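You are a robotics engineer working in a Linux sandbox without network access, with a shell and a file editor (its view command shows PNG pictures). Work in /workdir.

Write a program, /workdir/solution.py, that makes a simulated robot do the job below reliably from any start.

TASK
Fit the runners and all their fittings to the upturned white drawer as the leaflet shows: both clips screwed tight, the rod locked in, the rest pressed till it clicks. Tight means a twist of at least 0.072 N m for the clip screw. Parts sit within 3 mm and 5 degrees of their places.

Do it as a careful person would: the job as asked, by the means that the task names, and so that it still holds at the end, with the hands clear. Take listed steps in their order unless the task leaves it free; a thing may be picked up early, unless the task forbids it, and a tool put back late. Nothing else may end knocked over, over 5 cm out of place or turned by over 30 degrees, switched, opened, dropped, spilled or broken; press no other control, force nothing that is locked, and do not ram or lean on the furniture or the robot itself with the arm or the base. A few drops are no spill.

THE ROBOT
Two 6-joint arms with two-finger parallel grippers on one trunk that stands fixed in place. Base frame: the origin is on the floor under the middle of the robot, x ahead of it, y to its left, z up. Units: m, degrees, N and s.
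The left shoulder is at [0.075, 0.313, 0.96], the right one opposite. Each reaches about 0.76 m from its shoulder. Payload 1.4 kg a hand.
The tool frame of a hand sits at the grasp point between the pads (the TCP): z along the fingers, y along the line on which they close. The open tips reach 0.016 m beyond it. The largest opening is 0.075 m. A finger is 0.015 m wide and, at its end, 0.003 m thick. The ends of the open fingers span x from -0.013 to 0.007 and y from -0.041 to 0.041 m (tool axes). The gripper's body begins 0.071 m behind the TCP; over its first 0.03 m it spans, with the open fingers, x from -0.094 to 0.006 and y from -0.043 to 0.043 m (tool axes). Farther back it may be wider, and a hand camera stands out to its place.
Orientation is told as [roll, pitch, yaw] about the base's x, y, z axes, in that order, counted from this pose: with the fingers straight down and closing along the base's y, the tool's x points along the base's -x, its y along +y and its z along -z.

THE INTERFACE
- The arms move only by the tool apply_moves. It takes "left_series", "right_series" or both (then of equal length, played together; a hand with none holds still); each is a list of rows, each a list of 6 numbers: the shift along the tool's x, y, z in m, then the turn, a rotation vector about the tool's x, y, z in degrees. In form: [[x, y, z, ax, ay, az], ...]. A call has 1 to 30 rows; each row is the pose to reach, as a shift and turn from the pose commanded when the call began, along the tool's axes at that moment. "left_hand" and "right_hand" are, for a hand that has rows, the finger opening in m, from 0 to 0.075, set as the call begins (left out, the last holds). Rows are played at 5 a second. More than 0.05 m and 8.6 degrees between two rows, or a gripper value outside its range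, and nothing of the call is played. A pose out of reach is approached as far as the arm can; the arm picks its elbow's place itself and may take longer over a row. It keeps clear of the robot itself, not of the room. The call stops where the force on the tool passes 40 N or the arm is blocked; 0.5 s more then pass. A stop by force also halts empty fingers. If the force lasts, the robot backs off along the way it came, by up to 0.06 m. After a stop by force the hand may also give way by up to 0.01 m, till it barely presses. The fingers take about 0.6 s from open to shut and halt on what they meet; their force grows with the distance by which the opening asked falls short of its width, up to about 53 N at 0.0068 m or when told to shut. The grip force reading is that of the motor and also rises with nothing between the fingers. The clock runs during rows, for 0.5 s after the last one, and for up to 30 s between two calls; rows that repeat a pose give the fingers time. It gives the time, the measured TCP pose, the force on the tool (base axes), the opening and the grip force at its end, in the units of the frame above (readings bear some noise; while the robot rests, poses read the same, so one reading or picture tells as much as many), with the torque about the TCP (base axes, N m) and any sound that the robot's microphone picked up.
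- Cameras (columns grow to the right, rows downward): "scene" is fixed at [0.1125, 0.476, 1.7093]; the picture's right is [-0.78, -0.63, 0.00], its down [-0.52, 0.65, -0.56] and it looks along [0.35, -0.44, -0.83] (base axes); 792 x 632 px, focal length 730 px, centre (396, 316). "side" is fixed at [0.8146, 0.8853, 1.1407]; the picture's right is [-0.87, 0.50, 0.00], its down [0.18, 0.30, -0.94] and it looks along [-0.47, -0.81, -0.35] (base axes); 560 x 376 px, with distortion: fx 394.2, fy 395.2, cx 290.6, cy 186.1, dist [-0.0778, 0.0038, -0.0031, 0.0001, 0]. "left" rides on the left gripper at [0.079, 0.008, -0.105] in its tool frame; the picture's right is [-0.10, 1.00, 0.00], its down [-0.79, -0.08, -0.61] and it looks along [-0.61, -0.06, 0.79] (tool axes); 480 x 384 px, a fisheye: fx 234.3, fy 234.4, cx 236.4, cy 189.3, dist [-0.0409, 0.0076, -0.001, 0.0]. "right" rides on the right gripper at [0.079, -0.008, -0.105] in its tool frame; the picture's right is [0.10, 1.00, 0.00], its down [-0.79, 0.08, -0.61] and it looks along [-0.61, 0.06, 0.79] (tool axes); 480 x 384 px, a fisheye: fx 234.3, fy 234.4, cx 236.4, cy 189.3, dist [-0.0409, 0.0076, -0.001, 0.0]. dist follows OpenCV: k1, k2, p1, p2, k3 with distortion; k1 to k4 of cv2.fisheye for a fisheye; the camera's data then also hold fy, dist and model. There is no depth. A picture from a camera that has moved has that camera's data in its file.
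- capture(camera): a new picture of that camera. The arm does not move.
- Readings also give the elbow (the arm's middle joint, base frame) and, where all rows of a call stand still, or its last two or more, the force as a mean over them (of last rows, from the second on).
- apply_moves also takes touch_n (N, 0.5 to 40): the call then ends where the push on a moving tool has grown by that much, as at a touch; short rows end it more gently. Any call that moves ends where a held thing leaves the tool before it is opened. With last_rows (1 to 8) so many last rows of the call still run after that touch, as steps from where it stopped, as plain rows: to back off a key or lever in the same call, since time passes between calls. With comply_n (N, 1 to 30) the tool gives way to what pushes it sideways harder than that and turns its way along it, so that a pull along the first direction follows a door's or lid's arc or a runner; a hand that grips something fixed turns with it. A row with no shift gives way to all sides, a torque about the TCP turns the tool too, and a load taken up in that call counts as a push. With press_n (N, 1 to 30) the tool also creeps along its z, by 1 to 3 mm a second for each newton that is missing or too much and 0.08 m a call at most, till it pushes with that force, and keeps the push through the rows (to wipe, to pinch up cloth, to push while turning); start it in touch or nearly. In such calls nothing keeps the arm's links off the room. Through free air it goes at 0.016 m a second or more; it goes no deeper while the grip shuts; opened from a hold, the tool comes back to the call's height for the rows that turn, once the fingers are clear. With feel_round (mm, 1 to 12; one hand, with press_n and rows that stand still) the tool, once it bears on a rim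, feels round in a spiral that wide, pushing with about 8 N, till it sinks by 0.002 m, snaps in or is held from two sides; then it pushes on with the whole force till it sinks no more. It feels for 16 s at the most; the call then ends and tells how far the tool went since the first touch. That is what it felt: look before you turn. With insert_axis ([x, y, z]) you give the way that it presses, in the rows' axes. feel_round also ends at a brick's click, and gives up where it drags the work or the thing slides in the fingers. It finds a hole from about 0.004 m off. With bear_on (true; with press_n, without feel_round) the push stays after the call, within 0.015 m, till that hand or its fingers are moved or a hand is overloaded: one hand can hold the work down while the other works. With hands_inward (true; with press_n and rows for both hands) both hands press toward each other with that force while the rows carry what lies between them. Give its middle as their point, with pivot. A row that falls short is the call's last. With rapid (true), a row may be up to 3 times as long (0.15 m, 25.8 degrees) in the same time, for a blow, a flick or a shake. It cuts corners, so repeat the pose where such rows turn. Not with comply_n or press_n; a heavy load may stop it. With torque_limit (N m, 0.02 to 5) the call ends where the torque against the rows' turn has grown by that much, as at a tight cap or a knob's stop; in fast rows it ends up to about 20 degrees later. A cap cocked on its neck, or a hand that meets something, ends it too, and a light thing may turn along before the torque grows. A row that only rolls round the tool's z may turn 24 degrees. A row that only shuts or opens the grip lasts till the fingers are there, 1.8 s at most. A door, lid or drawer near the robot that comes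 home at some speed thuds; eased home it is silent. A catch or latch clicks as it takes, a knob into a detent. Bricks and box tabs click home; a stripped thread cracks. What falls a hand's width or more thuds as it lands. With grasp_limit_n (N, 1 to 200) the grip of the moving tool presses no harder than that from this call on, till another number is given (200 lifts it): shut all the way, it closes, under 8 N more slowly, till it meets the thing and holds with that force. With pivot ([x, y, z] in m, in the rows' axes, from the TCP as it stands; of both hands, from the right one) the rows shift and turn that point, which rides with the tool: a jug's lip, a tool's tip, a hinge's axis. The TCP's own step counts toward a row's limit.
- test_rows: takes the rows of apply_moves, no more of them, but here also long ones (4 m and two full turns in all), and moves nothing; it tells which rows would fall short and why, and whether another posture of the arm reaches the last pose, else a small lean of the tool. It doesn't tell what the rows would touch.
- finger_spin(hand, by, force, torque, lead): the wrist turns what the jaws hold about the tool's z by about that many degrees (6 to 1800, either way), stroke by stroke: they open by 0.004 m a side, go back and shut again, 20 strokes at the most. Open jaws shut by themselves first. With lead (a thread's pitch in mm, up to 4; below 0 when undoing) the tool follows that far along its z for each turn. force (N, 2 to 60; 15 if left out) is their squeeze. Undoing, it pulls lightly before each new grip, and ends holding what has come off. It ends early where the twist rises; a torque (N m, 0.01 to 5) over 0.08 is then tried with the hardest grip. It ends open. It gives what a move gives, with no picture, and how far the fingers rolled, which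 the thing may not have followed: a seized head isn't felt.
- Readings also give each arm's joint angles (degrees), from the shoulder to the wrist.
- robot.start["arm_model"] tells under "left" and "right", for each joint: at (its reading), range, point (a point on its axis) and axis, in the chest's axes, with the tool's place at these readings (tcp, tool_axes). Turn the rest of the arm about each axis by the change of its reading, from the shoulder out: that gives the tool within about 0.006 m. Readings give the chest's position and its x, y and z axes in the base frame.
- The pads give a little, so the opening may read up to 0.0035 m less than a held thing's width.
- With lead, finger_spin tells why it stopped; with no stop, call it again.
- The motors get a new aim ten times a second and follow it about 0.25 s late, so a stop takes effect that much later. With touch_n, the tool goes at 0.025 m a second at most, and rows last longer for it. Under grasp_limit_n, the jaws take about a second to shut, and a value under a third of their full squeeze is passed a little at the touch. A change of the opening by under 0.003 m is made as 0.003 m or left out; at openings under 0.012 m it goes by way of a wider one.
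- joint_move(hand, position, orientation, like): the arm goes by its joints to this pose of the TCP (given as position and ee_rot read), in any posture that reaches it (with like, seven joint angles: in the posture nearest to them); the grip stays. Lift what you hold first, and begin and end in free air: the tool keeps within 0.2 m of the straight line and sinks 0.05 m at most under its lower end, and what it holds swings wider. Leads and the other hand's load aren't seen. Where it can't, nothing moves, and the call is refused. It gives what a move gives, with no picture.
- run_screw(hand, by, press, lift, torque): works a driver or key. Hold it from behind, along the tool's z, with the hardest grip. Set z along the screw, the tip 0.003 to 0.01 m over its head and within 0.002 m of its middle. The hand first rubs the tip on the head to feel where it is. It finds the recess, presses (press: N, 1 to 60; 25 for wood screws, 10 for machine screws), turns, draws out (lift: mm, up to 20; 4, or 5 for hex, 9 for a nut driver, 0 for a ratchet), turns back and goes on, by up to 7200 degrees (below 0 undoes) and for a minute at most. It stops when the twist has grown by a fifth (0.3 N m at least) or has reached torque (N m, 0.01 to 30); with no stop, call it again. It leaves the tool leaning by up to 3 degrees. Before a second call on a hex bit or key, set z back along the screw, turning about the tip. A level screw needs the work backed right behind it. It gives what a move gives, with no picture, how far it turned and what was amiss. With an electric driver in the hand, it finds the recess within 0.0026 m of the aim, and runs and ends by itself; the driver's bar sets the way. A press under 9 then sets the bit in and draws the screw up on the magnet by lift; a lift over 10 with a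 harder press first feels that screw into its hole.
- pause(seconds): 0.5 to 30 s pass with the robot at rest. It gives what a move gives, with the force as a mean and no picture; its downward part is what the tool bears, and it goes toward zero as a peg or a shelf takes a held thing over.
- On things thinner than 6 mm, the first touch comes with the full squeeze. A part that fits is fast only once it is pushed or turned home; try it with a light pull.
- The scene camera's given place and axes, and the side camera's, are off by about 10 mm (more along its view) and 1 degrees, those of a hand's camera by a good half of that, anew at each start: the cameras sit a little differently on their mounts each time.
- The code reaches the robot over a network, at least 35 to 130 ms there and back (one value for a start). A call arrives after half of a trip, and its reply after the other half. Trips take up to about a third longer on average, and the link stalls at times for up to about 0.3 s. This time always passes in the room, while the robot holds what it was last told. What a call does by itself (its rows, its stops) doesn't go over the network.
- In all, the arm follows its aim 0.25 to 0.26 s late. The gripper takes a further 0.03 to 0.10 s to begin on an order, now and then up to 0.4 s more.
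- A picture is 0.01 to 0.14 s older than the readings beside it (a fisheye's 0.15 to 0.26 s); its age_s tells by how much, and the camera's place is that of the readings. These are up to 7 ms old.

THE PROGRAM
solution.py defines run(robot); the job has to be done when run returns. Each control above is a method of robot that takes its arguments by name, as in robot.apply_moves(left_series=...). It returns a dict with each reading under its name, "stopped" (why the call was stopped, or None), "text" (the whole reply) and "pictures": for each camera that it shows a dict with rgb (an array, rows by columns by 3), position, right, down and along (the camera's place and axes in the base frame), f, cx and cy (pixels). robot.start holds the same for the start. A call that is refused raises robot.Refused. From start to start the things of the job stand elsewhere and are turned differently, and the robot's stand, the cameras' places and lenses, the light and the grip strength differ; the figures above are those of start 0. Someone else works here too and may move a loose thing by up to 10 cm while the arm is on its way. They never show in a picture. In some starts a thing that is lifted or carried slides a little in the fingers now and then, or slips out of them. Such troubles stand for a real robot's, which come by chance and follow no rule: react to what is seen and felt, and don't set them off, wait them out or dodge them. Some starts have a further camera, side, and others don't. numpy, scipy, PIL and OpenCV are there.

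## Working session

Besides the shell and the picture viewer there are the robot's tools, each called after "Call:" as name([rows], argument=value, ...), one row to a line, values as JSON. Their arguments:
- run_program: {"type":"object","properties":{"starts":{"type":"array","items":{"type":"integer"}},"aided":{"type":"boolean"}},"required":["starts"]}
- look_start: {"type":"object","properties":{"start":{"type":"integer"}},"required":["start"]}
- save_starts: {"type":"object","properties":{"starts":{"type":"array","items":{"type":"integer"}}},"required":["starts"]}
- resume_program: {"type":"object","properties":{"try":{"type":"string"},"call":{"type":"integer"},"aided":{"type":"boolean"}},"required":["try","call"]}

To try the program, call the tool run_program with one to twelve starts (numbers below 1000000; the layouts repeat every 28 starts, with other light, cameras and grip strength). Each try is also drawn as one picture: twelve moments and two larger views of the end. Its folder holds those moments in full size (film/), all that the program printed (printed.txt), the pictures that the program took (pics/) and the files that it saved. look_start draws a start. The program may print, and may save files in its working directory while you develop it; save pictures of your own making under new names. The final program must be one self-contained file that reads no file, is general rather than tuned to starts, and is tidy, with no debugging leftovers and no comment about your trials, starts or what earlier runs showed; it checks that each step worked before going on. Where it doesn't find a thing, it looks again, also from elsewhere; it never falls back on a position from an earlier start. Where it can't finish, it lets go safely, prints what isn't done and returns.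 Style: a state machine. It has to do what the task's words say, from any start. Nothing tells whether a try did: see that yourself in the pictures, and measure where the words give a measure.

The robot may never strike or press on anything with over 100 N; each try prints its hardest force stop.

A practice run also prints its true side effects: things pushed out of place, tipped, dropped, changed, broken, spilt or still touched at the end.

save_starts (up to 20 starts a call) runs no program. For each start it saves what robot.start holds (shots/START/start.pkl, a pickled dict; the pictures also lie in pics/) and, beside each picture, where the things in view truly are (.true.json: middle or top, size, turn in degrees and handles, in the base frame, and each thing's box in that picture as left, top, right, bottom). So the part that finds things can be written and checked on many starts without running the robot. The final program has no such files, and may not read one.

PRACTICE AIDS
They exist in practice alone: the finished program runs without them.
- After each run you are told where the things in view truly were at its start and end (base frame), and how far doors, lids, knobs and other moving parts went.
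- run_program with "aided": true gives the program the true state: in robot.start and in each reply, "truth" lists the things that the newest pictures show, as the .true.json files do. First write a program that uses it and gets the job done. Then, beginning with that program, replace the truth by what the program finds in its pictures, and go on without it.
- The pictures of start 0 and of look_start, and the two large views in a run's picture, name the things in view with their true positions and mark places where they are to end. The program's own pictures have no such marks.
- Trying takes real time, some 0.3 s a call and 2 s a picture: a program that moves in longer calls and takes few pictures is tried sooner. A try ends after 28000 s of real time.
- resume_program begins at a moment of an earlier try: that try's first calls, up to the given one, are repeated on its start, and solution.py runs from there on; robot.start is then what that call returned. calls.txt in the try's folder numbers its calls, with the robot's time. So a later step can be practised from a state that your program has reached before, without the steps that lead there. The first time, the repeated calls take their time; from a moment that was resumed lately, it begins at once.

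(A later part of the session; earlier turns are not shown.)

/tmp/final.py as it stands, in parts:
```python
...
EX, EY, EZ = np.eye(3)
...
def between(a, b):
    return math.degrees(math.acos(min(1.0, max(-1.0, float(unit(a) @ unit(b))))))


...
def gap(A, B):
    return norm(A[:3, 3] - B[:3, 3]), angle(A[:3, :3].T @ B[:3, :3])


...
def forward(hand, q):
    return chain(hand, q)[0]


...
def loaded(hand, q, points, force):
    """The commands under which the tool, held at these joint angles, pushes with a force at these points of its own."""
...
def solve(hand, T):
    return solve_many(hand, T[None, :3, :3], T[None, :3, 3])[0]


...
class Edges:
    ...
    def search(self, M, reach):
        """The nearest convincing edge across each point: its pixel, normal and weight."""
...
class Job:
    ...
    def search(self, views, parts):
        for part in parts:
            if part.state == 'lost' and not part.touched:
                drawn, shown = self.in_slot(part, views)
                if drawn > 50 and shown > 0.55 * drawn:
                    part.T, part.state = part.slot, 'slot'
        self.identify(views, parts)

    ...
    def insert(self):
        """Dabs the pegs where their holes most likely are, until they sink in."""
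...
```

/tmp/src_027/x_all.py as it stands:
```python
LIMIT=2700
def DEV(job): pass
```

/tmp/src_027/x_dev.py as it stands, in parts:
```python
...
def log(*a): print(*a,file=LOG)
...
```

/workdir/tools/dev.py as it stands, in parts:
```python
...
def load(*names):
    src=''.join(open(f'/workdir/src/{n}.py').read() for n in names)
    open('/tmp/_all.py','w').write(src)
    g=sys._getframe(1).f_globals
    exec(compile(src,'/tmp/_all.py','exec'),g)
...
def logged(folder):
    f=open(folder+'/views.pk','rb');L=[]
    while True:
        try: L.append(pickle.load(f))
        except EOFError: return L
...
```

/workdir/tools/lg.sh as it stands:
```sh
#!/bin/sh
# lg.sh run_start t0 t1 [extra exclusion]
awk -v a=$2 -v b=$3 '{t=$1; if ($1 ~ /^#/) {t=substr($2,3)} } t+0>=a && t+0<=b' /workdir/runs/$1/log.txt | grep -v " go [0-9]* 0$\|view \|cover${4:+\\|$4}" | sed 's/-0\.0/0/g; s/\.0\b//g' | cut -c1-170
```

```bash
cd /workdir; cat src/x_run.py src/x_dev.py src/x_all.py; python tools/brief.py runs/034_start* | cut -c1-700
```

```text
def fmt(a):
    if isinstance(a,(float,np.floating)): return f'{a:.4g}'
    if isinstance(a,np.ndarray): return '['+' '.join(f'{x:.1f}' for x in a.ravel())+']'
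    if isinstance(a,(tuple,list)): return '('+' '.join(map(fmt,a))+')'
    return str(a)
SPY=None
HOST=dict(clip='',screw='clip',wheel='clip',lever='clip',runner='',damper='runner',buffer='runner',bearing='runner',rod='bearing',lock='bearing')
def note(*a): log(f'{SPY.t:5.0f} '+' '.join(map(fmt,a)))
def truths():
    B=inv(BOARD);return [dict(t,centre=apply(B,t['centre'])) for t in SPY.truth]
def truth_of(job,part,near):
    if not SPY.truth or BOARD is None: return None
    L=[t for t in truths() if NAMES[part.kind.name] in t['name']]
    if not L: return None
    t=min(L,key=lambda t:norm(t['centre']-near))
    return t if norm(t['centre']-near)<0.12 else None
def told(job,part,near):
    t=truth_of(job,part,near)
    return '' if t is None else 'TRUE'+fmt((t['centre']*1e3,t['yaw'],t['tilt']))
def told_off(job,part,T):
    c=part.body(T).centre();t=truth_of(job,part,c)
    return f'tilt {between(T[:3,2],EZ):.0f}'+('' if t is None else f"/{t['tilt']} ERR"+fmt((c-t['centre'])*1e3))
def note_board(job,M):
    global BOARD
    if BOARD is not None:
        SPY.capture(camera='scene');A,B=[],[]
        for p in job.scene.parts:
            if p.state in('slot','home'):
                c=p.body().centre();guess=apply(BOARD0@inv(job.scene.table.T),c)
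                L=[t['centre'] for t in SPY.truth if NAMES[p.kind.name] in t['name'] and norm(t['centre']-guess)<0.03]
                if len(L)==1: A.append(c[:2]);B.append(L[0][:2])
        if len(A)>2:
            A,B=np.array(A),np.array(B);a,b=A-A.mean(0),B-B.mean(0);R=turn(EZ,math.degrees(math.atan2((a[:,0]*b[:,1]-a[:,1]*b[:,0]).sum(),(a*b).sum())))
            BOARD=pose(R,np.r_[B.mean(0)-R[:2,:2]@A.mean(0),.72])
    ends=lambda T:vec(*[apply(T,HANDLE_Y*s*EY)[0] for s in(1,-1)],T[1,3])*1e3
    note('moved',ends(inv(job.scene.table.T)),'' if BOARD is None else ('TRUE',ends(inv(BOARD0)@BOARD)),'corr',off(M,np.eye(4)))
VIEWS=open('views.pk','wb')
def note_view(job,view,expected):
    SPY.pics+=1
    d=keep(view,hand=job.arm.hand,n=SPY.pics,call=SPY.n,tool=view.tool,held=job.held,part=job.part and job.part.name,parts=[(p.state,p.T) for p in job.scene.parts],q=job.arm.q,mount=job.arm.mount,base=job.arm.calibration.base,table=job.scene.table.T,feet=dict(job.scene.feet));del d['rgb']
    pickle.dump(d,VIEWS);VIEWS.flush();note(f'  view {SPY.pics} #{SPY.n}',round(view.score,2),off(view.tool,expected))
def att(T): return f"lean{between(T[:3,2],-EZ):.0f}{'c' if T[2,0]<-0.05 else 'f'} cz{T[2,1]:.1f}"
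def note_part(job): note('==',job.part.name,job.part.state,job.part.tries,f'#{SPY.n}',job.part.body().centre()*1e3,f'tilt {between(job.part.T[:3,2],EZ):.0f}')
def note_take(job,t):
    if t is None: return note('take NONE')
    G=inv(t.held);note(f'take {t.plan.arm.hand[0].upper()} {t.strain:.1f}/{t.cost:.1f} w{t.width*1e3:.0f} o{t.opening*1e3:.0f}',att(t.tool),'tip',apply(G,(0,0,TIP))*1e3,'c',G[:3,1],'ROUGH'*t.rough)
def note_leave(job,L): note('leave',L and (L[1],att(L[0]@inv(job.held)),L[0][:3,3]*1e3,f'tilt {between(L[0][:3,2],EZ):.0f}'))
def run(robot):
    global SPY,BOARD,BOARD0
    SPY=robot=Spy(robot);BOARD=BOARD0=true_board(robot) if robot.start.get('truth') else None
    job=Job(robot);DEV(job);state,troubles=job.park,0;skipped=[];late=False
    while troubles<25:
        if state is None: break
        if state==job.restore:
            p=next((p for p in job.order if p.state!='home'),None)
            if p is not None and p.tries>MOST_TRIES and robot.t<LIMIT:
                skipped.append(p);note('GIVE UP',p.name)
                job.order=[o for o in job.order if o is not p and not(HOST[o.kind.name]==p.kind.name and p.hand in(o.hand,'left' if o.kind.name=='rod' else ''))];state=job.choose
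        if robot.t>LIMIT and job.held is None and state==job.choose and not late:
            note('TIME');late=True;skipped+=job.order;job.order=[];job.unsurveyed=[]
        if robot.t>LIMIT+400: break
        try: state=state()
        except Exception as e:
            note('TROUBLE',state.__name__,repr(e)[:100],traceback.format_exc()[-700:] if not isinstance(e,Trouble) else [f.name for f in traceback.extract_tb(e.__traceback__)][1:-1]);state=job.recover;troubles+=1+4*(not isinstance(e,Trouble))
    note('END',stamp(robot))
    print('left:',[p.name for p in skipped+job.order if p.state!='home'],'troubles',troubles,stamp(robot)[:40])

import pickle,os,time,traceback,resource
np.set_printoptions(precision=2,suppress=True,linewidth=200)
LOG=open('log.txt','w',buffering=1)
def log(*a): print(*a,file=LOG)
NAMES={'clip':'locking clip','screw':'clip screw','wheel':'height wheel','lever':'release lever','runner':'runner','damper':'soft close damper','buffer':'end buffer','bearing':'rod bearing','rod':'pinion rod','lock':'rod lock'}
def true_board(robot):
    t=[t for t in robot.start['truth'] if t['name']=='right runner'][0]['centre']
    return pose(None,(t[0],t[1]+0.212,0.72))
class Spy:
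    def __init__(s,robot): s.r=robot;s.start=robot.start;s.Refused=robot.Refused;s.n=0;s.pics=0;s.real={};s.t0=time.time();s.truth=robot.start.get('truth');s.t=0
    def __getattr__(s,name):
        def call(**k):
            t0=time.time();r=getattr(s.r,name)(**k);s.real[name]=s.real.get(name,0)+time.time()-t0;s.n+=1;s.t=r.get('t',s.t)
            if r.get('truth'): s.truth=r['truth']
            extra={a:b for a,b in r.items() if a not in('text','pictures','truth','t','taken','stops so far','head pan, tilt') and not a.startswith(('left_','right_','chest')) and 'joints allow' not in a and b}
            if extra: log(f'   #{s.n} t={s.t:.0f}',name,extra)
            return r
        return call
def told(robot,board,part,near):
    L=[t for t in robot.truth if NAMES[part.kind.name] in t['name']]
    if not L: return None
    t=min(L,key=lambda t:norm(t['centre']-board[:3,3]-near))
    return ((t['centre']-board[:3,3])*1e3).round(0),t['yaw'],t['tilt'],((np.array(t['foot_top_z'])-.72)*1e3).round(0)
def off(A,B): return np.r_[(A-B)[:3,3]*1e3,np.degrees(log3(A[:3,:3]@B[:3,:3].T))]
def stamp(robot): return f"sim {robot.t:.0f} calls {robot.n} real {time.time()-robot.t0:.0f} cpu {time.process_time():.0f} rss {resource.getrusage(0).ru_maxrss//1024} "+' '.join(f'{k} {v:.0f}' for k,v in robot.real.items())
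def keep(view,**more):
    return dict(rgb=view.rgb.astype(np.uint8),T=view.T.copy(),focal=view.focal,middle=view.middle,dist=view.dist,model=view.model,own=[b.T for b in view.own],score=getattr(view,'score',0),**more)
START=int(os.getcwd().split('start')[1]) if 'start' in os.getcwd() else 0
LIMIT=4200
def DEV(job): pass
# runs/034_start426
   91 +46  left clip:  Stg.pc
  137 +52  right clip:  Stg...pc
  189 +295 right screw:  Stg.c =s19xT
  484 +366 left screw:  Stg.c =xs21xT
  850 +35  left lever:  Stg.Pc
  885 +35  left wheel:  Stg.pPc
  920 +52  right lever:  Stg...pPc
  972 +90  right wheel:  ? Lt ? Lt
 1062 +49  left bearing:  Ltg_
 1111 +67  right wheel:  LtD ?
 1178 +17  left buffer:  ?
 1195 +14  right buffer:  ?
 1209 +27  left bearing:  ?
 1236 +143 right wheel:  Lt ? Ltg_ Ltg.Pc
 1379 +51  right runner:  Stg.pPc
 1430 +50  left runner:  Stg.pPc
 1480 +104 left damper:  St Stg.5Pc
 1584 +62  left buffer:  Ltg...Pc
 1646 +42  right damper:  Stg.Pc
 1688 +55  right buffer:  Ltg.pPc
 1743 +58  right bearing:  Stg.4Pc
 1801 +94  left bearing:  Ltg_ Ltg.pPc
 1895 +165 rod:  Stg...p.p_ Ltg.pc
 2060 +56  right lock:  Stg...Pc
 2116 +114 left lock:  Stg.4PcD
# runs/034_start428
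  110 +39  left clip:  Stg.pc
  149 +41  right clip:  Stg.pc
  190 +285 right screw:  Stg.c =s19xT
  475 +395 left screw:  Stg...c =s17xTs6T
  870 +37  left lever:  Stg.Pc
  907 +0   left wheel:  Lt
  907 +53  left buffer:  Ltg_
  960 +93  left wheel:  Ltg_ Ltg..Pc
 1053 +40  right lever:  Stg.Pc
 1093 +65  right wheel:  Lt! Ltg.Pc
 1158 +44  right runner:  Stg..pPc
 1202 +80  left runner:  St Stg..pPc
 1282 +34  left damper:  Stg.Pc
 1316 +96  left buffer:  Ltg_ Ltg.p4c
 1412 +41  right damper:  Stg.Pc
 1453 +85  right buffer:  Ltg_ Ltg.Pc
 1538 +1482right bearing:  Stg...pc =tgpu.pc =tgpu.pc =tgpu.pc =tgpu.pc =tgpu.pc =tgpu.pc =tgpu.pc =tgpu.pc =t =tgpu.pc =tgpu.pc =tgpu.4pc =tgpu.5pc =tgpu.pc =tgpu.pc =tgpu.pc =tgpu..pc =tgpu..pc =tgpu..pc =tgpu.pc =tgpu.pc =tgpu...pc =tgpu.pc =tgpu_#
 3020 +1220left bearing:  Stg.7pc =t =tgpu..pc =tgpu.pc =tgpu..pc =tgpu.pc =tgpu.pc =t =tgpu.pc =tgpu.4pc =t =tgpu.pc =tgpu.7pc =tgpu.5pc =tgpu..pc =tgpu.5pc =tgpu.pc
# runs/034_start430
   88 +37  left clip:  Stg.pc
  125 +39  right clip:  Stg.pc
  164 +303 right screw:  Stg...c =s20xT
  467 +341 left screw:  Stg..c =s23T
  808 +40  left lever:  Stg..Pc
  848 +35  left wheel:  Stg.Pc
  883 +45  right lever:  Stg.Pc
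  928 +91  right wheel:  Ltg_ Ltg.Pc
 1019 +41  right runner:  Stg.pPc
 1060 +50  left runner:  Stg.pPc
 1110 +66  left damper:  Stg.6Pc
 1176 +45  left buffer:  Stg..pPc
 1221 +45  right damper:  Stg..Pc
 1266 +100 right buffer:  Ltg_ Ltg...pPc
 1366 +62  right bearing:  Stg.4pPc
 1428 +69  left bearing:  Stg.6pPc
 1497 +39  rod:  Stg.pc
 1536 +104 right lock:  LR ? LRg_ Ltg.Pc
 1640 +47  left lock:  Ltg.Pc
# runs/034_start431
  133 +41  left clip:  Stg.pc
  174 +44  right clip:  Stg..pc
  218 +317 right screw:  Stg.4c =s20xT
  535 +315 left screw:  Stg.c =s19xT
  850 +35  left lever:  Stg.Pc
  885 +131 left wheel:  Ltg_ Ltg_ Ltg...Pc
 1016 +51  right lever:  Stg..Pc
 1067 +45  right wheel:  Stg..Pc
 1112 +45  right runner:  Stg.pPc
 1157 +43  left runner:  Stg.pPc
 1200 +38  left damper:  Stg..Pc
 1238 +0   left buffer:  Lt
 1238 +19  right bearing:  Lt ?
 1257 +0   left buffer:  Lt
 1257 +50  left lock:  Ltg_
 1307 +44  left buffer:  LtD ?
 1351 +17  right buffer:  ?
 1368 +12  right bearing:  ?
 1380 +19  left bearing:  ?
 1399 +18  right lock:  ?
 1417 +74  left buffer:  Lt! LtD ?
 1491 +17  right buffer:  ?
 1508 +13  right bearing:  ?
 1521 +19  left bearing:  ?
 1540 +24  right lock:  ?
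 1564 +150 left buffer:  Lt! Lt! Ltg_ Ltg.Pc
 1714 +202 right damper:  Stg_ Lt ? Ltg.10pPc
 1916 +207 right buffer:  Ltg_ Ltg_ Ltg_ Ltg..Pc
 2123 +92  right bearing:  Ltg_ Ltg.pPc
 2215 +115 left bearing:  Ltg_ Ltg...pPc
 2330 +95  rod:  Stg.p...pc
 2425 +84  right lock:  LRg_ Ltg.Pc
 2509 +188 left lock:  Ltg.5!cD!D
# runs/034_start432
  123 +45  left clip:  Stg..pc
  168 +43  right clip:  Stg.pc
  211 +276 right screw:  Stg.c =s19xT
  487 +393 left screw:  Stg.5c =sxs22T
  880 +34  left lever:  Stg.Pc
  914 +101 left wheel:  Ltg_ Ltg.6Pc
 1015 +37  right lever:  Stg.Pc
 1052 +43  right wheel:  Ltg.Pc
 1095 +45  right runner:  Stg..pPc
 1140 +44  left runner:  Stg.pPc
 1184 +34  left damper:  Stg.Pc
 1218 +96  left buffer:  Ltg_ Ltg...pPc
 1314 +48  right damper:  Stg..Pc
 1362 +85  right buffer:  LRg_ Ltg...Pc
 1447 +38  right bearing:  Stg.pPc
 1485 +1014left bearing:  Stg..pc =tgpu...pc =tgp...pc =tgpu.pc =tgpu.pc =tgpu..pc =tgpu.pc =tgpu.5pc =tgpu.pc =tgpu.5pc =tgpu..pc =tgpu.6pc =tgpu.pc =tgpu..pc =t =t ? LR
 2499 +25  left lock:  LR ?
 2524 +0   left bearing:  LR
 2524 +0   left lock:  LR
 2524 +276 left bearing:  LRk ? ?#
 2800 +58  right lock:  Stg..Pc
# runs/034_start437
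  115 +52  left clip:  Stg...pc
  167 +43  right clip:  Stg.pc
  210 +307 right screw:  Stg.c =s21xT
  517 +325 left screw:  Stg.c =s23T
  842 +42  left lever:  Stg.Pc
  884 +44  left wheel:  Stg..Pc
  928 +189 right lever:  Ltg_ Ltg_ Lt ? Ltg_ Ltg...Pc
 1117 +137 right wheel:  Ltg_ Ltg_ Ltg.Pc
 1254 +49  right runner:  Stg..pPc
 1303 +46  left runner:  Stg.pPc
 1349 +42  left damper:  Stg.Pc
 1391 +118 left buffer:  Ltg_ Lt0 ? Ltg.Pc
 1509 +38  right damper:  Stg.Pc
 1547 +78  right buffer:  LRg_ Ltg.Pc
 1625 +99  right bearing:  Ltg_ Ltg...ppPc
 1724 +57  left bearing:  Stg...pPc
 1781 +54  rod:  Stg..pc
 1835 +41  right lock:  Stg.Pc
 1876 +155 left lock:  Stg..ppp_ Ltg.pppPc
# runs/034_start438
  113 +41  left clip:  Stg.pc
  154 +40  right clip:  Stg.pc
  194 +308 right screw:  Stg..c =s20xT
  502 +337 left screw:  Stg..c =s23T
  839 +43  left lever:  Stg..Pc
  882 +109 left wheel:  Ltg_ Ltg..pPc
  991 +61  right lever:  LND ?
 1052 +13  right wheel:  ?
 1065 +13  left damper:  ?
 1078 +10  left buffer:  ?
 1088 +180 right lever:  Ltg_ Lt ? Ltg_ Ltg.4Pc
 1268 +44  right wheel:  Ltg.pPc
 1312 +42  right runner:  Stg.pPc
 1354 +45  left runner:  Stg.pPc
 1399 +61  left damper:  LRD ?
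 1460 +12  left buffer:  ?
 1472 +230 left damper:  Lt ? LRk ? Lt ? LR ? LtD ?
 1702 +10  left buffer:  ?
 1712 +156 left damper:  Ltg_ Lt! Ltg_ Ltg..Pc
 1868 +223 left buffer:  LR ? Ltk ? Ltk ? Ltg_ Ltg..Pc
 2091 +39  right damper:  Stg.Pc
 2130 +37  right buffer:  Stg.Pc
 2167 +106 right bearing:  St0 ? Lt! Ltg...pPc
 2273 +95  left bearing:  Stg.6ppPc
 2368 +50  rod:  Stg..pc
 2418 +37  right lock:  Stg.Pc
 2455 +162 left lock:  Stg.PcDDD
# runs/034_start443
  113 +43  left clip:  Stg.pc
  156 +40  right clip:  Stg.pc
  196 +304 right screw:  Stg..c =s20xT
  500 +332 left screw:  Stg..c =s23T
  832 +0   left lever:  LN
  832 +44  right buffer:  Ltg_
  876 +62  left lever:  LND ?
  938 +18  right wheel:  ?
  956 +16  left buffer:  ?
  972 +14  right bearing:  ?
  986 +12  right lock:  ?
  998 +185 left lever:  Lt ? Ltg_ Ltg_ Ltg.6Pc
 1183 +35  left wheel:  Stg.Pc
 1218 +40  right lever:  Stg.Pc
 1258 +140 right wheel:  Ltg_ Ltg_ Ltg..Pc
 1398 +49  right runner:  Stg..pPc
 1447 +43  left runner:  Stg.pPc
 1490 +50  left damper:  Stg..Pc
 1540 +126 left buffer:  Ltg_ Ltg_ Ltg.Pc
 1666 +55  right damper:  Stg.4Pc
 1721 +145 right buffer:  Lt ? Ltg_ Ltg.p4c =tgPc
 1866 +125 right bearing:  Ltg_ Ltg..ppPc
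 1991 +61  left bearing:  Stg...pPc
 2052 +202 rod:  Stg.16pc
 2254 +100 right lock:  Ltg_ Ltg..Pc
 2354 +90  left lock:  Stg..PcD
# runs/034_start444
  135 +38  left clip:  Stg.pc
  173 +40  right clip:  Stg.pc
  213 +287 right screw:  Stg.c =s19xT
  500 +352 left screw:  Stg..c =s22xT
  852 +39  left lever:  Stg.Pc
  891 +36  left wheel:  Stg.Pc
  927 +209 right lever:  Ltg_ Lt ? Ltg_ Ltg.6Pc
 1136 +37  right wheel:  Stg.Pc
 1173 +45  right runner:  Stg..pPc
 1218 +58  left runner:  Stg...pPc
 1276 +39  left damper:  Stg.Pc
 1315 +45  left buffer:  Ltg..Pc
 1360 +94  right damper:  Ltg_ Ltg..Pc
 1454 +135 right buffer:  Ltg_ Ltg_ Ltg.Pc
 1589 +93  right bearing:  Ltg_ Ltg.pPc
 1682 +232 left bearing:  Ltg_ Ltg.ppc =tgppu.pp_ Ltg..pPc
 1914 +42  rod:  Stg.pc
 1956 +81  right lock:  St Stg.4Pc
 2037 +43  left lock:  Stg.Pc
# runs/034_start446
  118 +38  left clip:  Stg.pc
  156 +41  right clip:  Stg.pc
  197 +290 right screw:  Stg.c =s20xT
  487 +298 left screw:  Stg...c =s18xT
  785 +39  left lever:  Stg.Pc
  824 +112 left wheel:  Ltg_ Ltg.5Pc
  936 +54  right lever:  Stg...Pc
  990 +42  right wheel:  Ltg.pPc
 1032 +54  right runner:  Stg.pPc
 1086 +44  left runner:  Stg.pPc
 1130 +63  left damper:  Stg.4Pc
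 1193 +89  left buffer:  LRg_ Ltg.Pc
 1282 +46  right damper:  Stg.Pc
 1328 +337 right buffer:  Ltg_ Ltg.28_ Ltg.Pc
 1665 +45  right bearing:  Stg.pPc
 1710 +128 left bearing:  Lt ? Ltg_ Ltg.pPc
 1838 +113 rod:  Stg..p.4pc
 1951 +84  right lock:  St Stg...Pc
 2035 +182 left lock:  Stg.!!_ Ltg..pppPc
```

```bash
cd /workdir; sh tools/lg.sh 034_start428 1385 1415; echo; sh tools/lg.sh 034_start428 1500 1612; sed -n '698,702p;724,728p' runs/034_start428/calls.txt | cut -c1-400
```

```text
 1385 held 0.92 0.92 20 [-0.2 0.1 -0.1 0 0.1 0] tilt 1/3 ERR[0 -0.6 0.3]
 1393 dab [0 0 0] [-0.2 0.2 0.8 -0.4 0.1 0] TRUE([-96 114 112] -135 2)
 1396 push 17 [-1.3 1.9 -2.7 0.4 0.2 0.3] [-1.2 0 14.5] () TRUE([-96 114 111] -135 2)
 1399 push 22 [-1.4 2.2 -4.3 0.7 0.4 0.2] [-2.1 -0.7 19.3] () TRUE([-96 114 111] -135 2)
 1402 push 27 [-3.8 3.2 -7 1.1 0.8 0.2] [-2.2 -1.1 23] () TRUE([-96 114 111] -135 2)
 1405 push 31 [-5 3.9 -11.7 1.5 1.2 0.1] [-0.7 -1 26.9] () TRUE([-96 114 111] -135 2)
 1408 held 0.98 0.98 19 [0 0 0 0 0.1 0] tilt 0/2 ERR[0.6 -0.6 0.6]
   #646 t=1409 apply_moves {'heard': 'snap'}
 1412 check 0.99 [-0.2 -0.2 -0.5 0.1 -0.1 0] (snap) TRUE([-96 114 111] -135 0)
 1412 == right damper slot 0 #648 [65.5 -275 22.9] tilt 0
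 1412 take R 0.1/0.8 w16 o30 lean30c cz0 tip [-5.5 0 7.3] c [0 1 0] 

 1505 reach 1 [-1.7 -1.5 -1.9] [0.6 -0.5 0.9] [-0.4 2.3 1.1 0.5 -0.1 0]
 1507 shut 0.0126 0.01566 57.8
 1507 held 0.73 0.73 35 [-0.4 0 -0.2 0 0 0] tilt 91/91 ERR[0.5 -0.6 -0.6]
 1509 leave (-1 lean60c cz0 [-95 -114 107] tilt 0)
 1515 held 0.73 0.73 36 [-0.2 0.1 -0.1 -0.1 -0.3 0] tilt 1/1 ERR[1 -0.7 0.1]
 1523 dab [0 0 0] [-0.3 -0.2 2.6 0.5 0 0] TRUE([-96 -114 112] 153 1)
   #700 t=1526 apply_moves {'stopped': 'stopped in row 13 (right hand): the arm was blocked; the commanded pose is now the measured one', 'heard': 'snap', 'stopped in row
 1526 push 17 [-0.1 0.4 -0.1 0.2 0.4 0] [-0.3 -0.4 0] (snap) TRUE([-96 -114 111] 153 1)
 1538 anchor [0.6 1.7 0.7 6.5 -1.6 -4.2] 3.045
 1538 check 0.97 [0.1 0.1 0.7 0.1 -0.3 0] (snap) TRUE([-96 -113 111] 153 0)
 1538 == right bearing slot 0 #707 [40 -330 25.8] tilt 0
 1538 take R 0.3/1.7 w22 o36 lean40c cz0 tip [7.5 0 8.5] c [0 1 0] 
 1542 hover 0.92 0.91 [0.1 -0.1 0 -0.2 0.4 -0.1] tilt 0
 1550 reach 2 [-4 -1.1 -4.3] [0.3 -0.6 -0.6] [-0.4 2.3 1.1 0.5 -0.1 0]
 1552 shut 0.0212 0.0216 57.5
 1552 held 0.88 0.88 42 [-0.1 -0.1 -0.1 -0.1 0.3 -0.1] tilt 1
 1554 leave (-1 lean40c cz0 [99 -114 107] tilt 0)
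 1558 held 0.93 0.93 46 [-0.1 0 -0.1 0 0.4 0.1] tilt 1
 1564 dab [0 0 0] [-0.1 -1 7 -0.3 0.2 -0.1] 
 1570 dab [0 0.6 0] [2.2 -0.4 6.9 -0.2 -0.4 -0.1] 
 1570 held 0.82 0.82 47 [-0.1 0 0.1 0 -0.9 -0.1] tilt 1
 1577 dab [-0.7 0.8 0] [0.4 0.1 1.9 -0.3 -0.1 0.1] 
   #726 t=1581 apply_moves {'stopped': 'stopped in row 14 (right hand): the arm was blocked; the commanded pose is now the measured one', 'stopped in row 14 (right hand)'
 1581 push 17 [-0.4 0.8 0.9 -0.2 -0.1 0.2] [1.4 0.2 1.8] () 
 1581 held 0.85 0.85 42 [0.2 0 0 0.1 0.4 0.1] tilt 0
 1593 anchor [0.2 2.7 0.6 6.5 -0.5 -1.5] 3.318
 1593 check 0.92 [0.3 0.7 1.6 -0.6 0.7 -0.4] () 
 1593 == right bearing set 1 #734 [99 -114 115.8] tilt 0
 1593 take R 0.7/1.9 w22 o36 lean40c cz0 tip [-1 0 11.7] c [0 1 0] 
 1594 hover 0.88 0.55 [0.2 -0.2 0.2 -0.1 0.4 0] tilt 0
 1602 reach 2 [-1.6 -0.9 -3.6] [0.4 0.9 -0.3] [-0.4 3 0.5 1 -0.3 -0.2]
 1604 shut 0.021 0.0216 58.5
 1604 held 0.86 0.86 42 [-0.3 -0.1 0.1 0.1 0.2 -0.2] tilt 1
   #742 t=1608 apply_moves {'stopped': 'stopped in row 14 (right hand): the arm was blocked; the commanded pose is now the measured one', 'stopped in row 14 (right hand)'
 1608 push 17 [-0.1 0.3 0.2 -0.2 0 -0.1] [-0.2 0.1 1.6] () 
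 1608 held 0.87 0.87 42 [0 0 -0.1 0.1 0.3 -0.2] tilt 0
 1610 fast False [11.5 4.4 26.3] ()
698 1520.7 s apply_moves
699 1522.6 s apply_moves
700 1526.3 s apply_moves
701 1527.4 s apply_moves
702 1530.6 s apply_moves
724 1574.9 s apply_moves
725 1576.9 s apply_moves
726 1580.8 s apply_moves
727 1580.9 s capture
728 1582.1 s apply_moves
```

```bash
cd /workdir; grep -c "blocked" runs/03*/log.txt | grep -v ":0"; grep -h "stopped" runs/034*/log.txt | sed 's/.*stopped.: //; s/row [0-9]*//; s/, .stopped in.*//' | cut -c1-120 | sort | uniq -c | sort -rn | head -20; cat src/d_models.py | sed -n 1,157p
```

```text
runs/030_start301/log.txt:1
runs/031_start352/log.txt:1
runs/031_start355/log.txt:1
runs/031_start386/log.txt:1
runs/033_start395/log.txt:1
runs/033_start405/log.txt:1
runs/033_start413/log.txt:1
runs/034_start428/log.txt:74
runs/034_start431/log.txt:2
runs/034_start432/log.txt:27
runs/034_start437/log.txt:1
runs/034_start443/log.txt:1
runs/034_start444/log.txt:3
runs/034_start446/log.txt:5
     59 'stopped in  (left hand): the arm was blocked; the commanded pose is now the measured one'
     46 'stopped in  (right hand): the arm was blocked; the commanded pose is now the measured one'
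     10 'stopped in  (right hand): the torque grew by the amount asked; the commanded pose is now the measured one'
      5 'stopped in  (right hand): the arm was blocked; the commanded pose is now the measured one', 'heard': 'snap'
      5 'stopped in  (left hand): the torque grew by the amount asked; the commanded pose is now the measured one'
      2 'stopped in  (right hand): the force on the tool passed its limit at 40 N (the readings are from after the stop); the co
      2 'stopped in  (left hand): the arm was blocked; the commanded pose is now the measured one', 'heard': 'snap'
      1 'stopped in  (left hand): the arm was blocked (hand on something outside); the commanded pose is now the measured one'
      1 "stopped in  (left hand): the force on the tool passed its limit at 42 N (the readings are from after the stop) (hand on

# ---------------------------------------------------------------- the job's things, in mm
# The board frame has its origin on the table under the middle of the board, with x away from the robot.
# A part's frame has its origin on the face that bears when the part is home, with z up and x as the board's.

TABLE_HEIGHT = 0.72
BOARD_TOP, FLOOR_TOP = 18, 85
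HANDLE_Y = 395 * MM
CLIP_AT, RUNNER_AT = vec(-88, 72, FLOOR_TOP), vec(5, 114, FLOOR_TOP)
CLIP_TOP, RUNNER_TOP = CLIP_AT + vec(0, 0, 12), RUNNER_AT + vec(0, 0, 22)
CLIP_PEGS, RUNNER_PEGS = [(-4, -17), (-18, 18)], [(-85, 4), (75, 4)]


def clip_solids(side):
    return [box('black', -11, 26, -26, 26, 0, 12), box('black', -26, -11, -9, 26, 0, 12),
            round_hole('deep', -12, 0, 2.4, 12), round_hole('deep', 12, 12, 3.1, 12),
            slot_hole('deep', 14, -14, 14.8, 5.7, 12)] + [peg('black', x, y, 2.8, -6, 0, sides=12) for x, y in CLIP_PEGS]


def screw_solids(side):
    return [lathe('steel', 0, 0, [(4.5, 0), (4.5, 3), (3.6, 4)], sides=16), peg('steel', 0, 0, 2, -18, 0, sides=12)]


def wheel_solids(side):
    return [peg('grey', 0, 0, 10.8, 0, 9.8), peg('grey', 0, 0, 2.8, -7, 0, sides=12)]


def lever_solids(side):
    return [soft_box('red', -21, 21, -7, 7, 0, 9.7, 1.2), soft_box('red', 13, 21, -7, 7, 6, 17.6, 1.2),
            box('red', -6, 8, -2.5, 2.5, -7, 0)]


def runner_solids(side):
    holes = [round_hole('deep', -100, 0, 3.2, 21.8), slot_hole('deep', 0, 0, 30.8, 5.8, 21.8),
             slot_hole('deep', 94, 0, 14.6, 5.8, 21.8)]
    lugs = [box('steel', x - 15, x + 15, 11, 13, 21.8, 37.5) for x in (-59, 59)]
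    return [box('steel', -117, 117, -13, 13, 0, 21.8)] + holes + lugs \
        + [peg('steel', x, y, 2.8, -6, 0, sides=12) for x, y in RUNNER_PEGS]


def damper_solids(side):
    return [soft_box('blue', -26, 26, -8, 8, 0, 15.7, 1.5), box('blue', -21, 9, -2.5, 2.5, -6, 0),
            peg('steel', 0, 8, 1.7, -42, -26, 0, 10), box('ivory', -47, -42, -4.8, 4.8, 2.5, 13.5)]


def buffer_solids(side):
    return [lathe('black', 0, 0, [(7.8, 0), (7.8, 11), (7, 13), (5, 14)]), peg('black', 0, 0, 2.8, -7, 0, sides=12)]


def bearing_solids(side):
    paint = 'ivory' if side > 0 else 'black'
    return [box(paint, -13.8, -4.6, -10.8, 10.8, 0, 21.6), box(paint, 4.6, 13.8, -10.8, 10.8, 0, 21.6),
            box(paint, -4.6, 4.6, -10.8, 10.8, 0, 7.5), box(paint, -7, 7, -2.5, 2.5, -6, 0)]


def rod_solids(side):
    return [peg('steel', 0, 0, 4.1, -124, 124, 0, 12)] + [peg('grey', 0, 0, 9.6, x - 4, x + 4, 0, 16) for x in (-97, 97)]


def lock_solids(side):
    return [soft_box('orange', -14, 14, -11, 11, 0, 8.6, 1), box('orange', -4, 4, -10, 10, -5, 0)]


class Kind:
    """A kind of part, as it lies on the left side: its places, how deep it goes in, how many of its turns look the same,
    how high it is let go, its weight and the push that it takes."""

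    def __init__(self, name, solids, slot, seat, depth, folds, stands=0, weight=0.0, push=24):
        self.name, self.solids, self.slot, self.seat, self.weight, self.push = name, solids, slot, seat, weight, push
        self.depth, self.folds, self.stands = depth * MM, folds, stands * MM


ROUND = 0
KINDS = {k.name: k for k in (
    Kind('clip', clip_solids, vec(-115, 285, BOARD_TOP), CLIP_AT, 6, 1, push=10),
    Kind('screw', screw_solids, vec(-135, 345, BOARD_TOP + 8), CLIP_TOP + vec(-12, 0, 0), 18, ROUND, 5, push=3),
    Kind('wheel', wheel_solids, vec(-80, 345, BOARD_TOP), CLIP_TOP + vec(12, 12, 0), 7, ROUND),
    Kind('lever', lever_solids, vec(-31, 285, BOARD_TOP), CLIP_TOP + vec(13, -14, 0), 7, 1),
    Kind('runner', runner_solids, vec(0, 212, BOARD_TOP), RUNNER_AT, 6, 1, weight=1.3, push=28),
    Kind('damper', damper_solids, vec(76, 275, BOARD_TOP), RUNNER_TOP + vec(6, 0, 0), 6, 1),
    Kind('buffer', buffer_solids, vec(-25, 345, BOARD_TOP), RUNNER_TOP + vec(-100, 0, 0), 7, ROUND),
    Kind('bearing', bearing_solids, vec(40, 330, BOARD_TOP), RUNNER_TOP + vec(94, 0, 0), 6, 2),
    Kind('rod', rod_solids, vec(0, 395, 36), RUNNER_TOP * vec(1, 0, 1) + vec(94, 0, 12), 14, 2, weight=0.8, push=6),
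    Kind('lock', lock_solids, vec(105, 330, BOARD_TOP), RUNNER_TOP + vec(94, 0, 22), 5, 2))}


def both_sides(solids):
    return solids + mirrored(solids, -1)


def table_solids():
    return [box('table', -195.5, 520, -605, 590, -30, 0)]


def board_solids():
    top = BOARD_TOP
    stops = [box('block', 96, 137.5, 140.5, 152.5, top, 29.5), box('block', -132, -102, 155.7, 167.7, top, 29.5),
             box('block', -145.5, -133.7, 130, 167.7, top, 29.5)]
    slots = [slot_hole('pit', 105, 330, 8.6, 20, top), slot_hole('pit', -30, 285, 14.8, 5.8, top),
             slot_hole('pit', 70, 275, 30.8, 5.8, top), slot_hole('pit', 40, 330, 14.8, 5.8, top),
             round_hole('pit', -80, 345, 3.1, top), round_hole('pit', -25, 345, 3.1, top), round_hole('pit', -135, 345, 2.3, top)]
    slots += [round_hole('pit', x - 115, y + 285, 3.1, top) for x, y in CLIP_PEGS]
    slots += [round_hole('pit', x, y + 212, 3.1, top) for x, y in RUNNER_PEGS]
    cradle = [box('block', x - 5, x + 5, 395 + a, 395 + b, top, 37.5) for x in (-60, 60) for a, b in ((4.6, 10), (-10, -4.6))]
    return [box('board', -175, 175, -430, 430, 0, top)] + both_sides(stops + slots) + cradle


def driver_solids():
    y, z = -395, 33
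    rails = [box('block', -105, 100, y + a, y + a + 5, BOARD_TOP, 25) for a in (-23, 18)]
    return rails + [peg('yellow', y, z, 15, -108, -92, 0, 12), lathe('black', y, z, [(17, -92), (17, -55), (13, -25)], 0, 12),
                    peg('yellow', y, z, 13, -25, -2, 0, 12), peg('steel', y, z, 3, -2, 100, 0, 8)]


def drawer_solids():
    holes = [round_hole('bore', *(CLIP_AT[:2] + at), 3.1, FLOOR_TOP) for at in CLIP_PEGS]
    holes += [round_hole('bore', *(RUNNER_AT[:2] + at), 3.1, FLOOR_TOP) for at in RUNNER_PEGS]
    half = [box('white', -115, 125, 127.8, 140, BOARD_TOP, 98), round_hole('bore', -100, 72, 2.3, FLOOR_TOP)] + holes
    return [box('white', -115, 125, -127.8, 127.8, BOARD_TOP, FLOOR_TOP), box('white', 112.6, 125, -96.2, 96.2, FLOOR_TOP, 98),
            box('walnut', -132.8, -114.9, -154.8, 154.8, BOARD_TOP, 110)] + both_sides(half)


# ---------------------------------------------------------------- the gripper, in mm and in its tool frame

FINGER = [(9.6, 6.8, -3.9, 0, 0, 2.5, 3.4), (8.2, 6.5, -5.4, 0, 0, 3.1, 3.8), (-4.3, 6.7, -16.5, 0.6, 0, 5.2, 5.7),
          (-17.3, 6.9, -28.9, 1.5, 0.9, 7.5, 8.2), (-33.7, 7.1, -43.1, 2.7, 1.8, 14.1, 14.9),
          (-46.7, 7, -58, 3.4, 3.4, 19.7, 20.6), (-55.9, 7.6, -80.4, 5.6, 4.9, 22.8, 24.5), (-67.6, 8.2, -92, 7.5, 6, 24.6, 24.6)]
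LONG_FINGER = FINGER[:-1] + [(-74.4, 4, -73, 7.5, 8.9, 25.4, 22.3)]
TIP = 10.9 * MM


def finger_solids(profile, x0, x1):
    """A finger whose pad lies in the plane y = 0, and its slide."""
    rings = [[[near, a, z], [far, b, z], [near, c, z], [far, d, z]] for z, near, far, a, b, c, d in profile]
    return [('hand', np.array(upper + lower, float)) for upper, lower in zip(rings, rings[1:])] + [box('hand', x0, x1, -35, 20, -77, -69.5)]


def palm_solids():
    return [box('hand', -84, 0, -36.9, 36.9, -91.3, -75.9), peg('hand', -44, 0, 28.8, -165, -91.5, sides=12)]


class Gripper:
    """The bodies of a hand and the place where its camera is meant to sit."""

    def __init__(self, hand):
        self.side = side = SIGN[hand]
        self.fingers = [Shape(mirrored(finger_solids(LONG_FINGER, -33.4, 7.7), side), 2),
                        Shape(mirrored(finger_solids(FINGER, -93.7, -46.3), -side), 2)]
        self.palm = Shape(palm_solids(), 3)
        along = unit(vec(-0.6085, -0.06 * side, 0.7914))
        right = unit(np.cross(along, EZ))
        self.camera = pose(np.c_[right, np.cross(along, right), along], (0.0798, 0.0078 * side, -0.11))

    def bodies(self, opening, T=np.eye(4)):
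        half = self.side * opening / 2
        return [Body(self.fingers[0], T @ pose(None, (0, half, 0))), Body(self.fingers[1], T @ pose(None, (0, -half, 0))),
                Body(self.palm, T)]
```

```bash
cd /workdir; cat > tools/t_block.py <<'E'
import sys,re
sys.path.insert(0,'/workdir/tools')
from dev import *
load('a_base','b_shapes','c_vision','d_models','e_arm','f_scene')
rows=[]
for run in sys.argv[1:]:
    L=logged(run);n=0;blocked=None;name=''
    for line in open(run+'/log.txt'):
        m=re.search(r' view (\d+) ',line)
        if m: n=int(m[1])
        if ' == ' in line: name=' '.join(line.split()[2:4])
        if 'blocked' in line: blocked=int(re.search(r'row (\d+)',line)[1])
        elif ' push ' in line:
            F=float(line.split()[2]);d=L[n-1];hand=d['hand'];q=d['q']
            if d['held'] is not None:
                pt=d['held'][:3,3]
                T=forward(hand,q);T[2,3]-=0.015;q=solve(hand,T)
                c=loaded(hand,q[None],pt[None],-F*EZ)[0]
                g=gap(forward(hand,c),T)
                rows.append((g[0]*1e3,g[1],F,np.degrees(c-q),blocked,run[-3:],name,between(T[:3,2],-EZ),'snap' in line,(forward(hand,c)-T)[:3,3]*1e3))
            blocked=None
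        elif not line.startswith('   #'): blocked=None
rows.sort(key=lambda r:-r[0]);seen=set()
for r in rows:
    k=(r[5],r[6],r[2],r[4],round(r[7]/5))
    if k in seen or r[0]<100 and not r[4]: continue
    seen.add(k);print(f'{r[0]:.0f} {r[1]:.0f} F{r[2]:.0f}',r[3].round(0),r[4],r[5],r[6],f'lean{r[7]:.0f}','S'*r[8],r[9].round(0))
E
export OMP_NUM_THREADS=1; python tools/t_block.py runs/034_start* runs/033_start* | head -120
```

```text
194 35 F31 [ 0. 12.  7. 15.  2.  0.] 9 446 left lock lean30 S [-136.   37. -134.]
190 33 F31 [ 0. 12.  7. 13.  3.  0.] None 437 left lock lean29 S [-114.   65. -137.]
176 30 F27 [ 0. 10.  6.  7. 18.  1.] 12 443 right bearing lean60 S [ -74.  -59. -149.]
176 31 F27 [-0. 11.  7. 13.  4.  0.] 9 437 left lock lean32  [-106.   61. -126.]
172 30 F27 [ 0. 11.  6. 13.  2.  0.] None 446 left lock lean30  [-117.   31. -122.]
167 29 F27 [ 0. 11.  6. 12.  3.  0.] None 437 left lock lean29  [ -97.   56. -124.]
153 27 F31 [ 0. 11.  7.  9.  2.  1.] None 395 left lock lean23  [ -83.   56. -116.]
153 30 F22 [ 0.  7.  5. 17. -9.  0.] 12 413 left wheel lean69 S [ -87.   51. -114.]
152 26 F17 [ 0.  7.  5. 14.  2.  0.] 14 428 left bearing lean44  [ -93.   31. -116.]
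152 30 F31 [  0.   9.   5.   5. -23.   0.] None 428 left buffer lean31  [ -75.   69. -112.]
150 25 F17 [ 0.  7.  5. 13.  2.  0.] 14 428 left bearing lean42  [ -93.   31. -113.]
146 25 F22 [-0.  9.  5. 11.  1.  0.] 12 444 left bearing lean31  [ -99.   27. -104.]
145 25 F22 [ 0.  9.  5. 11.  3.  0.] None 437 left lock lean32  [ -85.   48. -108.]
145 24 F22 [ 0.  9.  5. 10.  3.  0.] None 437 left bearing lean31 S [ -83.   48. -108.]
145 24 F22 [ 0.  9.  5.  6. 15.  1.] None 443 right bearing lean60  [ -56.  -46. -125.]
144 24 F22 [ 0.  9.  5.  6. 15.  0.] 12 431 right bearing lean30 S [ -51.  -52. -125.]
144 24 F17 [ 0.  7.  5. 12. -1. -0.] 14 428 right bearing lean39  [ -93.  -26. -107.]
144 25 F22 [ 0.  9.  5. 11.  2.  0.] 12 446 left bearing lean32 S [ -94.   26. -106.]
143 27 F31 [ 0.  9.  5.  1. 23.  0.] None 413 right lever lean30  [ -63.  -63. -112.]
142 24 F22 [ 0.  9.  5. 11.  1.  0.] None 446 left lock lean30  [ -93.   25. -104.]
141 24 F22 [ 0.  8.  5.  5. 15. -0.] None 369 right bearing lean30 S [ -57.  -48. -120.]
141 24 F22 [ 0.  9.  5. 10. -1. -0.] 12 446 right bearing lean29 S [ -82.  -32. -110.]
141 24 F22 [ 0.  9.  5. 10. -2. -0.] None 444 right bearing lean29 S [ -85.  -31. -108.]
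140 23 F17 [ 0.  7.  4. 11.  4. -0.] 14 432 left bearing lean41  [ -80.   41. -107.]
140 23 F17 [ 0.  7.  4. 11. -1. -0.] 14 428 right bearing lean37  [ -89.  -24. -105.]
140 23 F27 [ 0. 10.  6.  7.  1.  0.] None 393 left bearing lean21 S [ -80.   45. -105.]
139 24 F22 [ 0.  9.  5. 10.  1.  0.] None 444 left bearing lean30 S [ -91.   24. -103.]
138 24 F22 [ 0.  8.  4.  5. 17. -0.] None 361 right bearing lean69 S [ -50.  -43. -121.]
137 28 F17 [ 0.  5.  3. 20.  2. -0.] 12 446 right buffer lean70 S [-85. -45. -98.]
135 23 F22 [ 0.  8.  5. 10.  1.  0.] None 426 left bearing lean29 S [ -83.   31. -103.]
135 24 F22 [-0.  8.  5. 10. -1.  0.] None 432 right bearing lean29 S [-91. -11. -99.]
135 27 F22 [ 0.  7.  4. 11. 15. -0.] None 431 right damper lean70 S [ -61.  -48. -110.]
134 23 F27 [ 0. 10.  6.  8.  1.  0.] None 395 left lock lean23  [ -71.   48. -104.]
134 24 F22 [  0.   8.   5.   8. -14.   0.] None 413 left bearing lean60 S [ -56.   51. -111.]
133 26 F27 [  0.   8.   5.   5. -20.   0.] None 428 left buffer lean31  [ -64.   59. -101.]
133 26 F27 [  0.   8.   5.   9. -14.  -1.] None 412 left bearing lean47 S [-78.  60. -89.]
131 22 F22 [-0.  8.  5.  8.  2. -0.] None 430 left bearing lean28 S [-81.  37. -96.]
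131 26 F17 [ 0.  5.  4. 17. -3. -0.] 13 428 right buffer lean58 S [-90. -43. -85.]
131 24 F22 [ 0.  7.  5. 10. 10.  0.] None 406 right bearing lean49 S [-69. -57. -95.]
128 25 F22 [ 0.  6.  5. 13.  3.  0.] None 438 right wheel lean37 S [-85. -65. -70.]
126 24 F27 [ 0.  8.  4.  0. 20.  0.] None 413 right lever lean30  [ -53.  -54. -100.]
123 26 F17 [ 0.  5.  3. 18. -3. -0.] 13 405 right lever lean69 S [-73. -46. -88.]
123 21 F22 [0. 8. 5. 8. 2. 0.] None 413 left runner lean20 S [-78.  35. -88.]
121 20 F22 [  0.   8.   4.   0. -16.  -0.] None 361 left bearing lean31 S [ -37.   40. -108.]
118 24 F17 [ 0.  6.  4. 13. -7.  0.] None 413 left wheel lean69  [-63.  38. -93.]
117 20 F17 [0. 7. 4. 9. 1. 0.] None 444 left lock lean33 S [-76.  21. -87.]
116 20 F17 [ 0.  7.  4.  9. -1. -0.] None 443 right lock lean32 S [-71. -30. -87.]
115 19 F17 [ 0.  7.  4.  8. -1. -0.] None 446 right lock lean30 S [-68. -26. -89.]
115 19 F22 [0. 8. 5. 6. 1. 0.] None 393 left bearing lean21  [-64.  36. -88.]
115 19 F17 [-0.  7.  4.  9.  1.  0.] None 444 left bearing lean31  [-75.  20. -85.]
114 24 F17 [ 0.  5.  4. 15. -5.  0.] 12 395 left buffer lean61 S [-57.  63. -77.]
114 18 F22 [-0.  8.  5.  5. -1.  0.] None 428 left runner lean20 S [-65.  28. -89.]
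114 19 F17 [-0.  7.  4.  8.  2.  0.] None 437 left lock lean32  [-64.  36. -88.]
113 19 F17 [0. 7. 4. 8. 2. 0.] None 437 left bearing lean31  [-63.  36. -87.]
113 19 F17 [0. 7. 4. 9. 1. 0.] None 446 left bearing lean32  [-71.  19. -86.]
113 19 F17 [ 0.  7.  4.  5. 12.  0.] None 431 right bearing lean30  [-37. -39. -99.]
113 19 F17 [ 0.  7.  4.  5. 11.  0.] None 443 right bearing lean60  [-40. -35. -99.]
112 18 F22 [0. 8. 5. 6. 0. 0.] None 369 left bearing lean21 S [-69.  20. -86.]
112 19 F17 [ 0.  7.  4.  9. -2.  0.] None 369 right lock lean33 S [-67. -28. -86.]
111 19 F17 [0. 7. 4. 8. 1. 0.] None 446 left lock lean30  [-70.  19. -85.]
111 19 F22 [ 0.  8.  5.  6.  3. -0.] None 432 left runner lean18 S [-64.  36. -83.]
111 19 F22 [0. 8. 5. 6. 1. 0.] None 395 left lock lean23  [-56.  38. -87.]
111 18 F17 [ 0.  7.  4.  8. -2. -0.] None 444 right lock lean29 S [-64. -23. -87.]
110 18 F17 [ 0.  7.  4.  7. -1. -0.] None 446 right bearing lean29  [-61. -24. -88.]
110 19 F17 [ 0.  7.  4.  8. -2. -0.] None 444 right bearing lean29  [-64. -23. -87.]
110 18 F17 [ 0.  6.  4.  4. 12. -0.] None 369 right bearing lean30  [-41. -36. -95.]
109 21 F22 [  0.   6.   4.   4. -16.   0.] None 428 left buffer lean31  [-50.  47. -85.]
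109 21 F22 [  0.   7.   4.   7. -11.  -0.] None 412 left bearing lean47  [-61.  48. -76.]
109 18 F17 [ 0.  7.  4.  7. -2. -0.] None 431 right lock lean29 S [-63. -29. -84.]
109 18 F17 [0. 7. 4. 8. 2. 0.] None 413 left damper lean29 S [-66.  30. -81.]
109 18 F17 [ 0.  7.  4.  8.  1. -0.] None 426 left lock lean30 S [-67.  24. -83.]
107 19 F17 [ 0.  6.  3.  4. 13. -0.] None 361 right bearing lean69  [-36. -32. -96.]
107 18 F22 [ 0.  7.  4. -2. 16.  0.] None 405 right bearing lean62 S [-33. -38. -95.]
107 18 F17 [ 0.  6.  4.  8. -1.  0.] None 432 right lock lean30 S [-71.  -7. -79.]
106 18 F17 [0. 7. 4. 8. 1. 0.] None 426 left bearing lean29  [-62.  23. -83.]
106 19 F22 [ 0.  7.  4.  1. 15.  0.] None 432 left buffer lean27 S [-58.  19. -86.]
106 18 F17 [-0.  6.  4.  8. -1.  0.] None 432 right bearing lean29  [-69.  -8. -80.]
105 18 F22 [ 0.  7.  5.  6. -0. -0.] None 443 right runner lean22 S [-66. -35. -75.]
105 18 F22 [0. 7. 5. 7. 1. 0.] None 393 left runner lean23 S [-63.  42. -73.]
105 14 F27 [-0.  9.  5.  0. -2.  0.] None 437 right bearing lean11 S [-53.  -3. -90.]
104 19 F17 [  0.   6.   4.   6. -11.   0.] None 413 left bearing lean60  [-40.  38. -89.]
104 18 F22 [ 0.  7.  5.  6. -1. -0.] None 369 right runner lean22 S [-67. -36. -72.]
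104 16 F22 [ 0.  8.  4.  4. -0.  0.] None 443 left bearing lean17 S [-58.  17. -85.]
104 21 F17 [ 0.  6.  3.  8. 12. -0.] None 431 right damper lean70  [-44. -36. -88.]
104 20 F22 [ 0.  6.  4.  1. 16.  0.] None 446 right wheel lean31 S [-34. -50. -85.]
104 16 F22 [ 0.  8.  4.  3.  1. -0.] None 428 right runner lean17 S [-58. -21. -84.]
104 19 F22 [ 0.  7.  5.  7. -1. -0.] None 426 right runner lean24 S [-72. -31. -68.]
104 19 F22 [ 0.  6.  4.  0. 16.  0.] None 413 right lever lean30  [-41. -43. -84.]
103 16 F22 [-0.  8.  4.  4.  1. -0.] None 405 left runner lean19 S [-55.  28. -82.]
102 17 F17 [-0.  6.  4.  7.  2. -0.] None 430 left bearing lean28  [-61.  28. -78.]
102 17 F22 [ 0.  8.  4.  4. -0. -0.] None 446 right runner lean18 S [-60. -30. -77.]
102 18 F17 [0. 6. 4. 7. 8. 0.] None 406 right bearing lean49  [-51. -43. -77.]
102 16 F22 [0. 8. 4. 4. 1. 0.] None 437 left runner lean19 S [-53.  40. -77.]
102 17 F17 [0. 6. 4. 7. 2. 0.] None 430 left lock lean28 S [-59.  27. -78.]
101 16 F22 [ 0.  8.  4.  4. -1.  0.] None 438 right bearing lean18 S [-55. -25. -82.]
101 18 F17 [ 0.  6.  3.  2. 15.  0.] None 444 right damper lean41 S [-35. -35. -88.]
101 18 F17 [ 0.  6.  4.  8. -1. -0.] None 428 right damper lean27 S [-68. -22. -72.]
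101 17 F22 [0. 7. 4. 6. 1. 0.] None 446 left runner lean21 S [-67.  23. -72.]
101 16 F27 [ 0.  9.  5.  2. -1.  0.] None 438 left bearing lean13 S [-53.  18. -84.]
101 23 F22 [  0.   5.   4.  11. -13.   0.] None 369 left buffer lean61 S [-67.  37. -66.]
101 17 F22 [ 0.  7.  4.  6. -0.  0.] None 444 left runner lean20 S [-69.  25. -70.]
100 19 F17 [ 0.  5.  4. 10.  2.  0.] None 438 right wheel lean37  [-65. -49. -59.]
```

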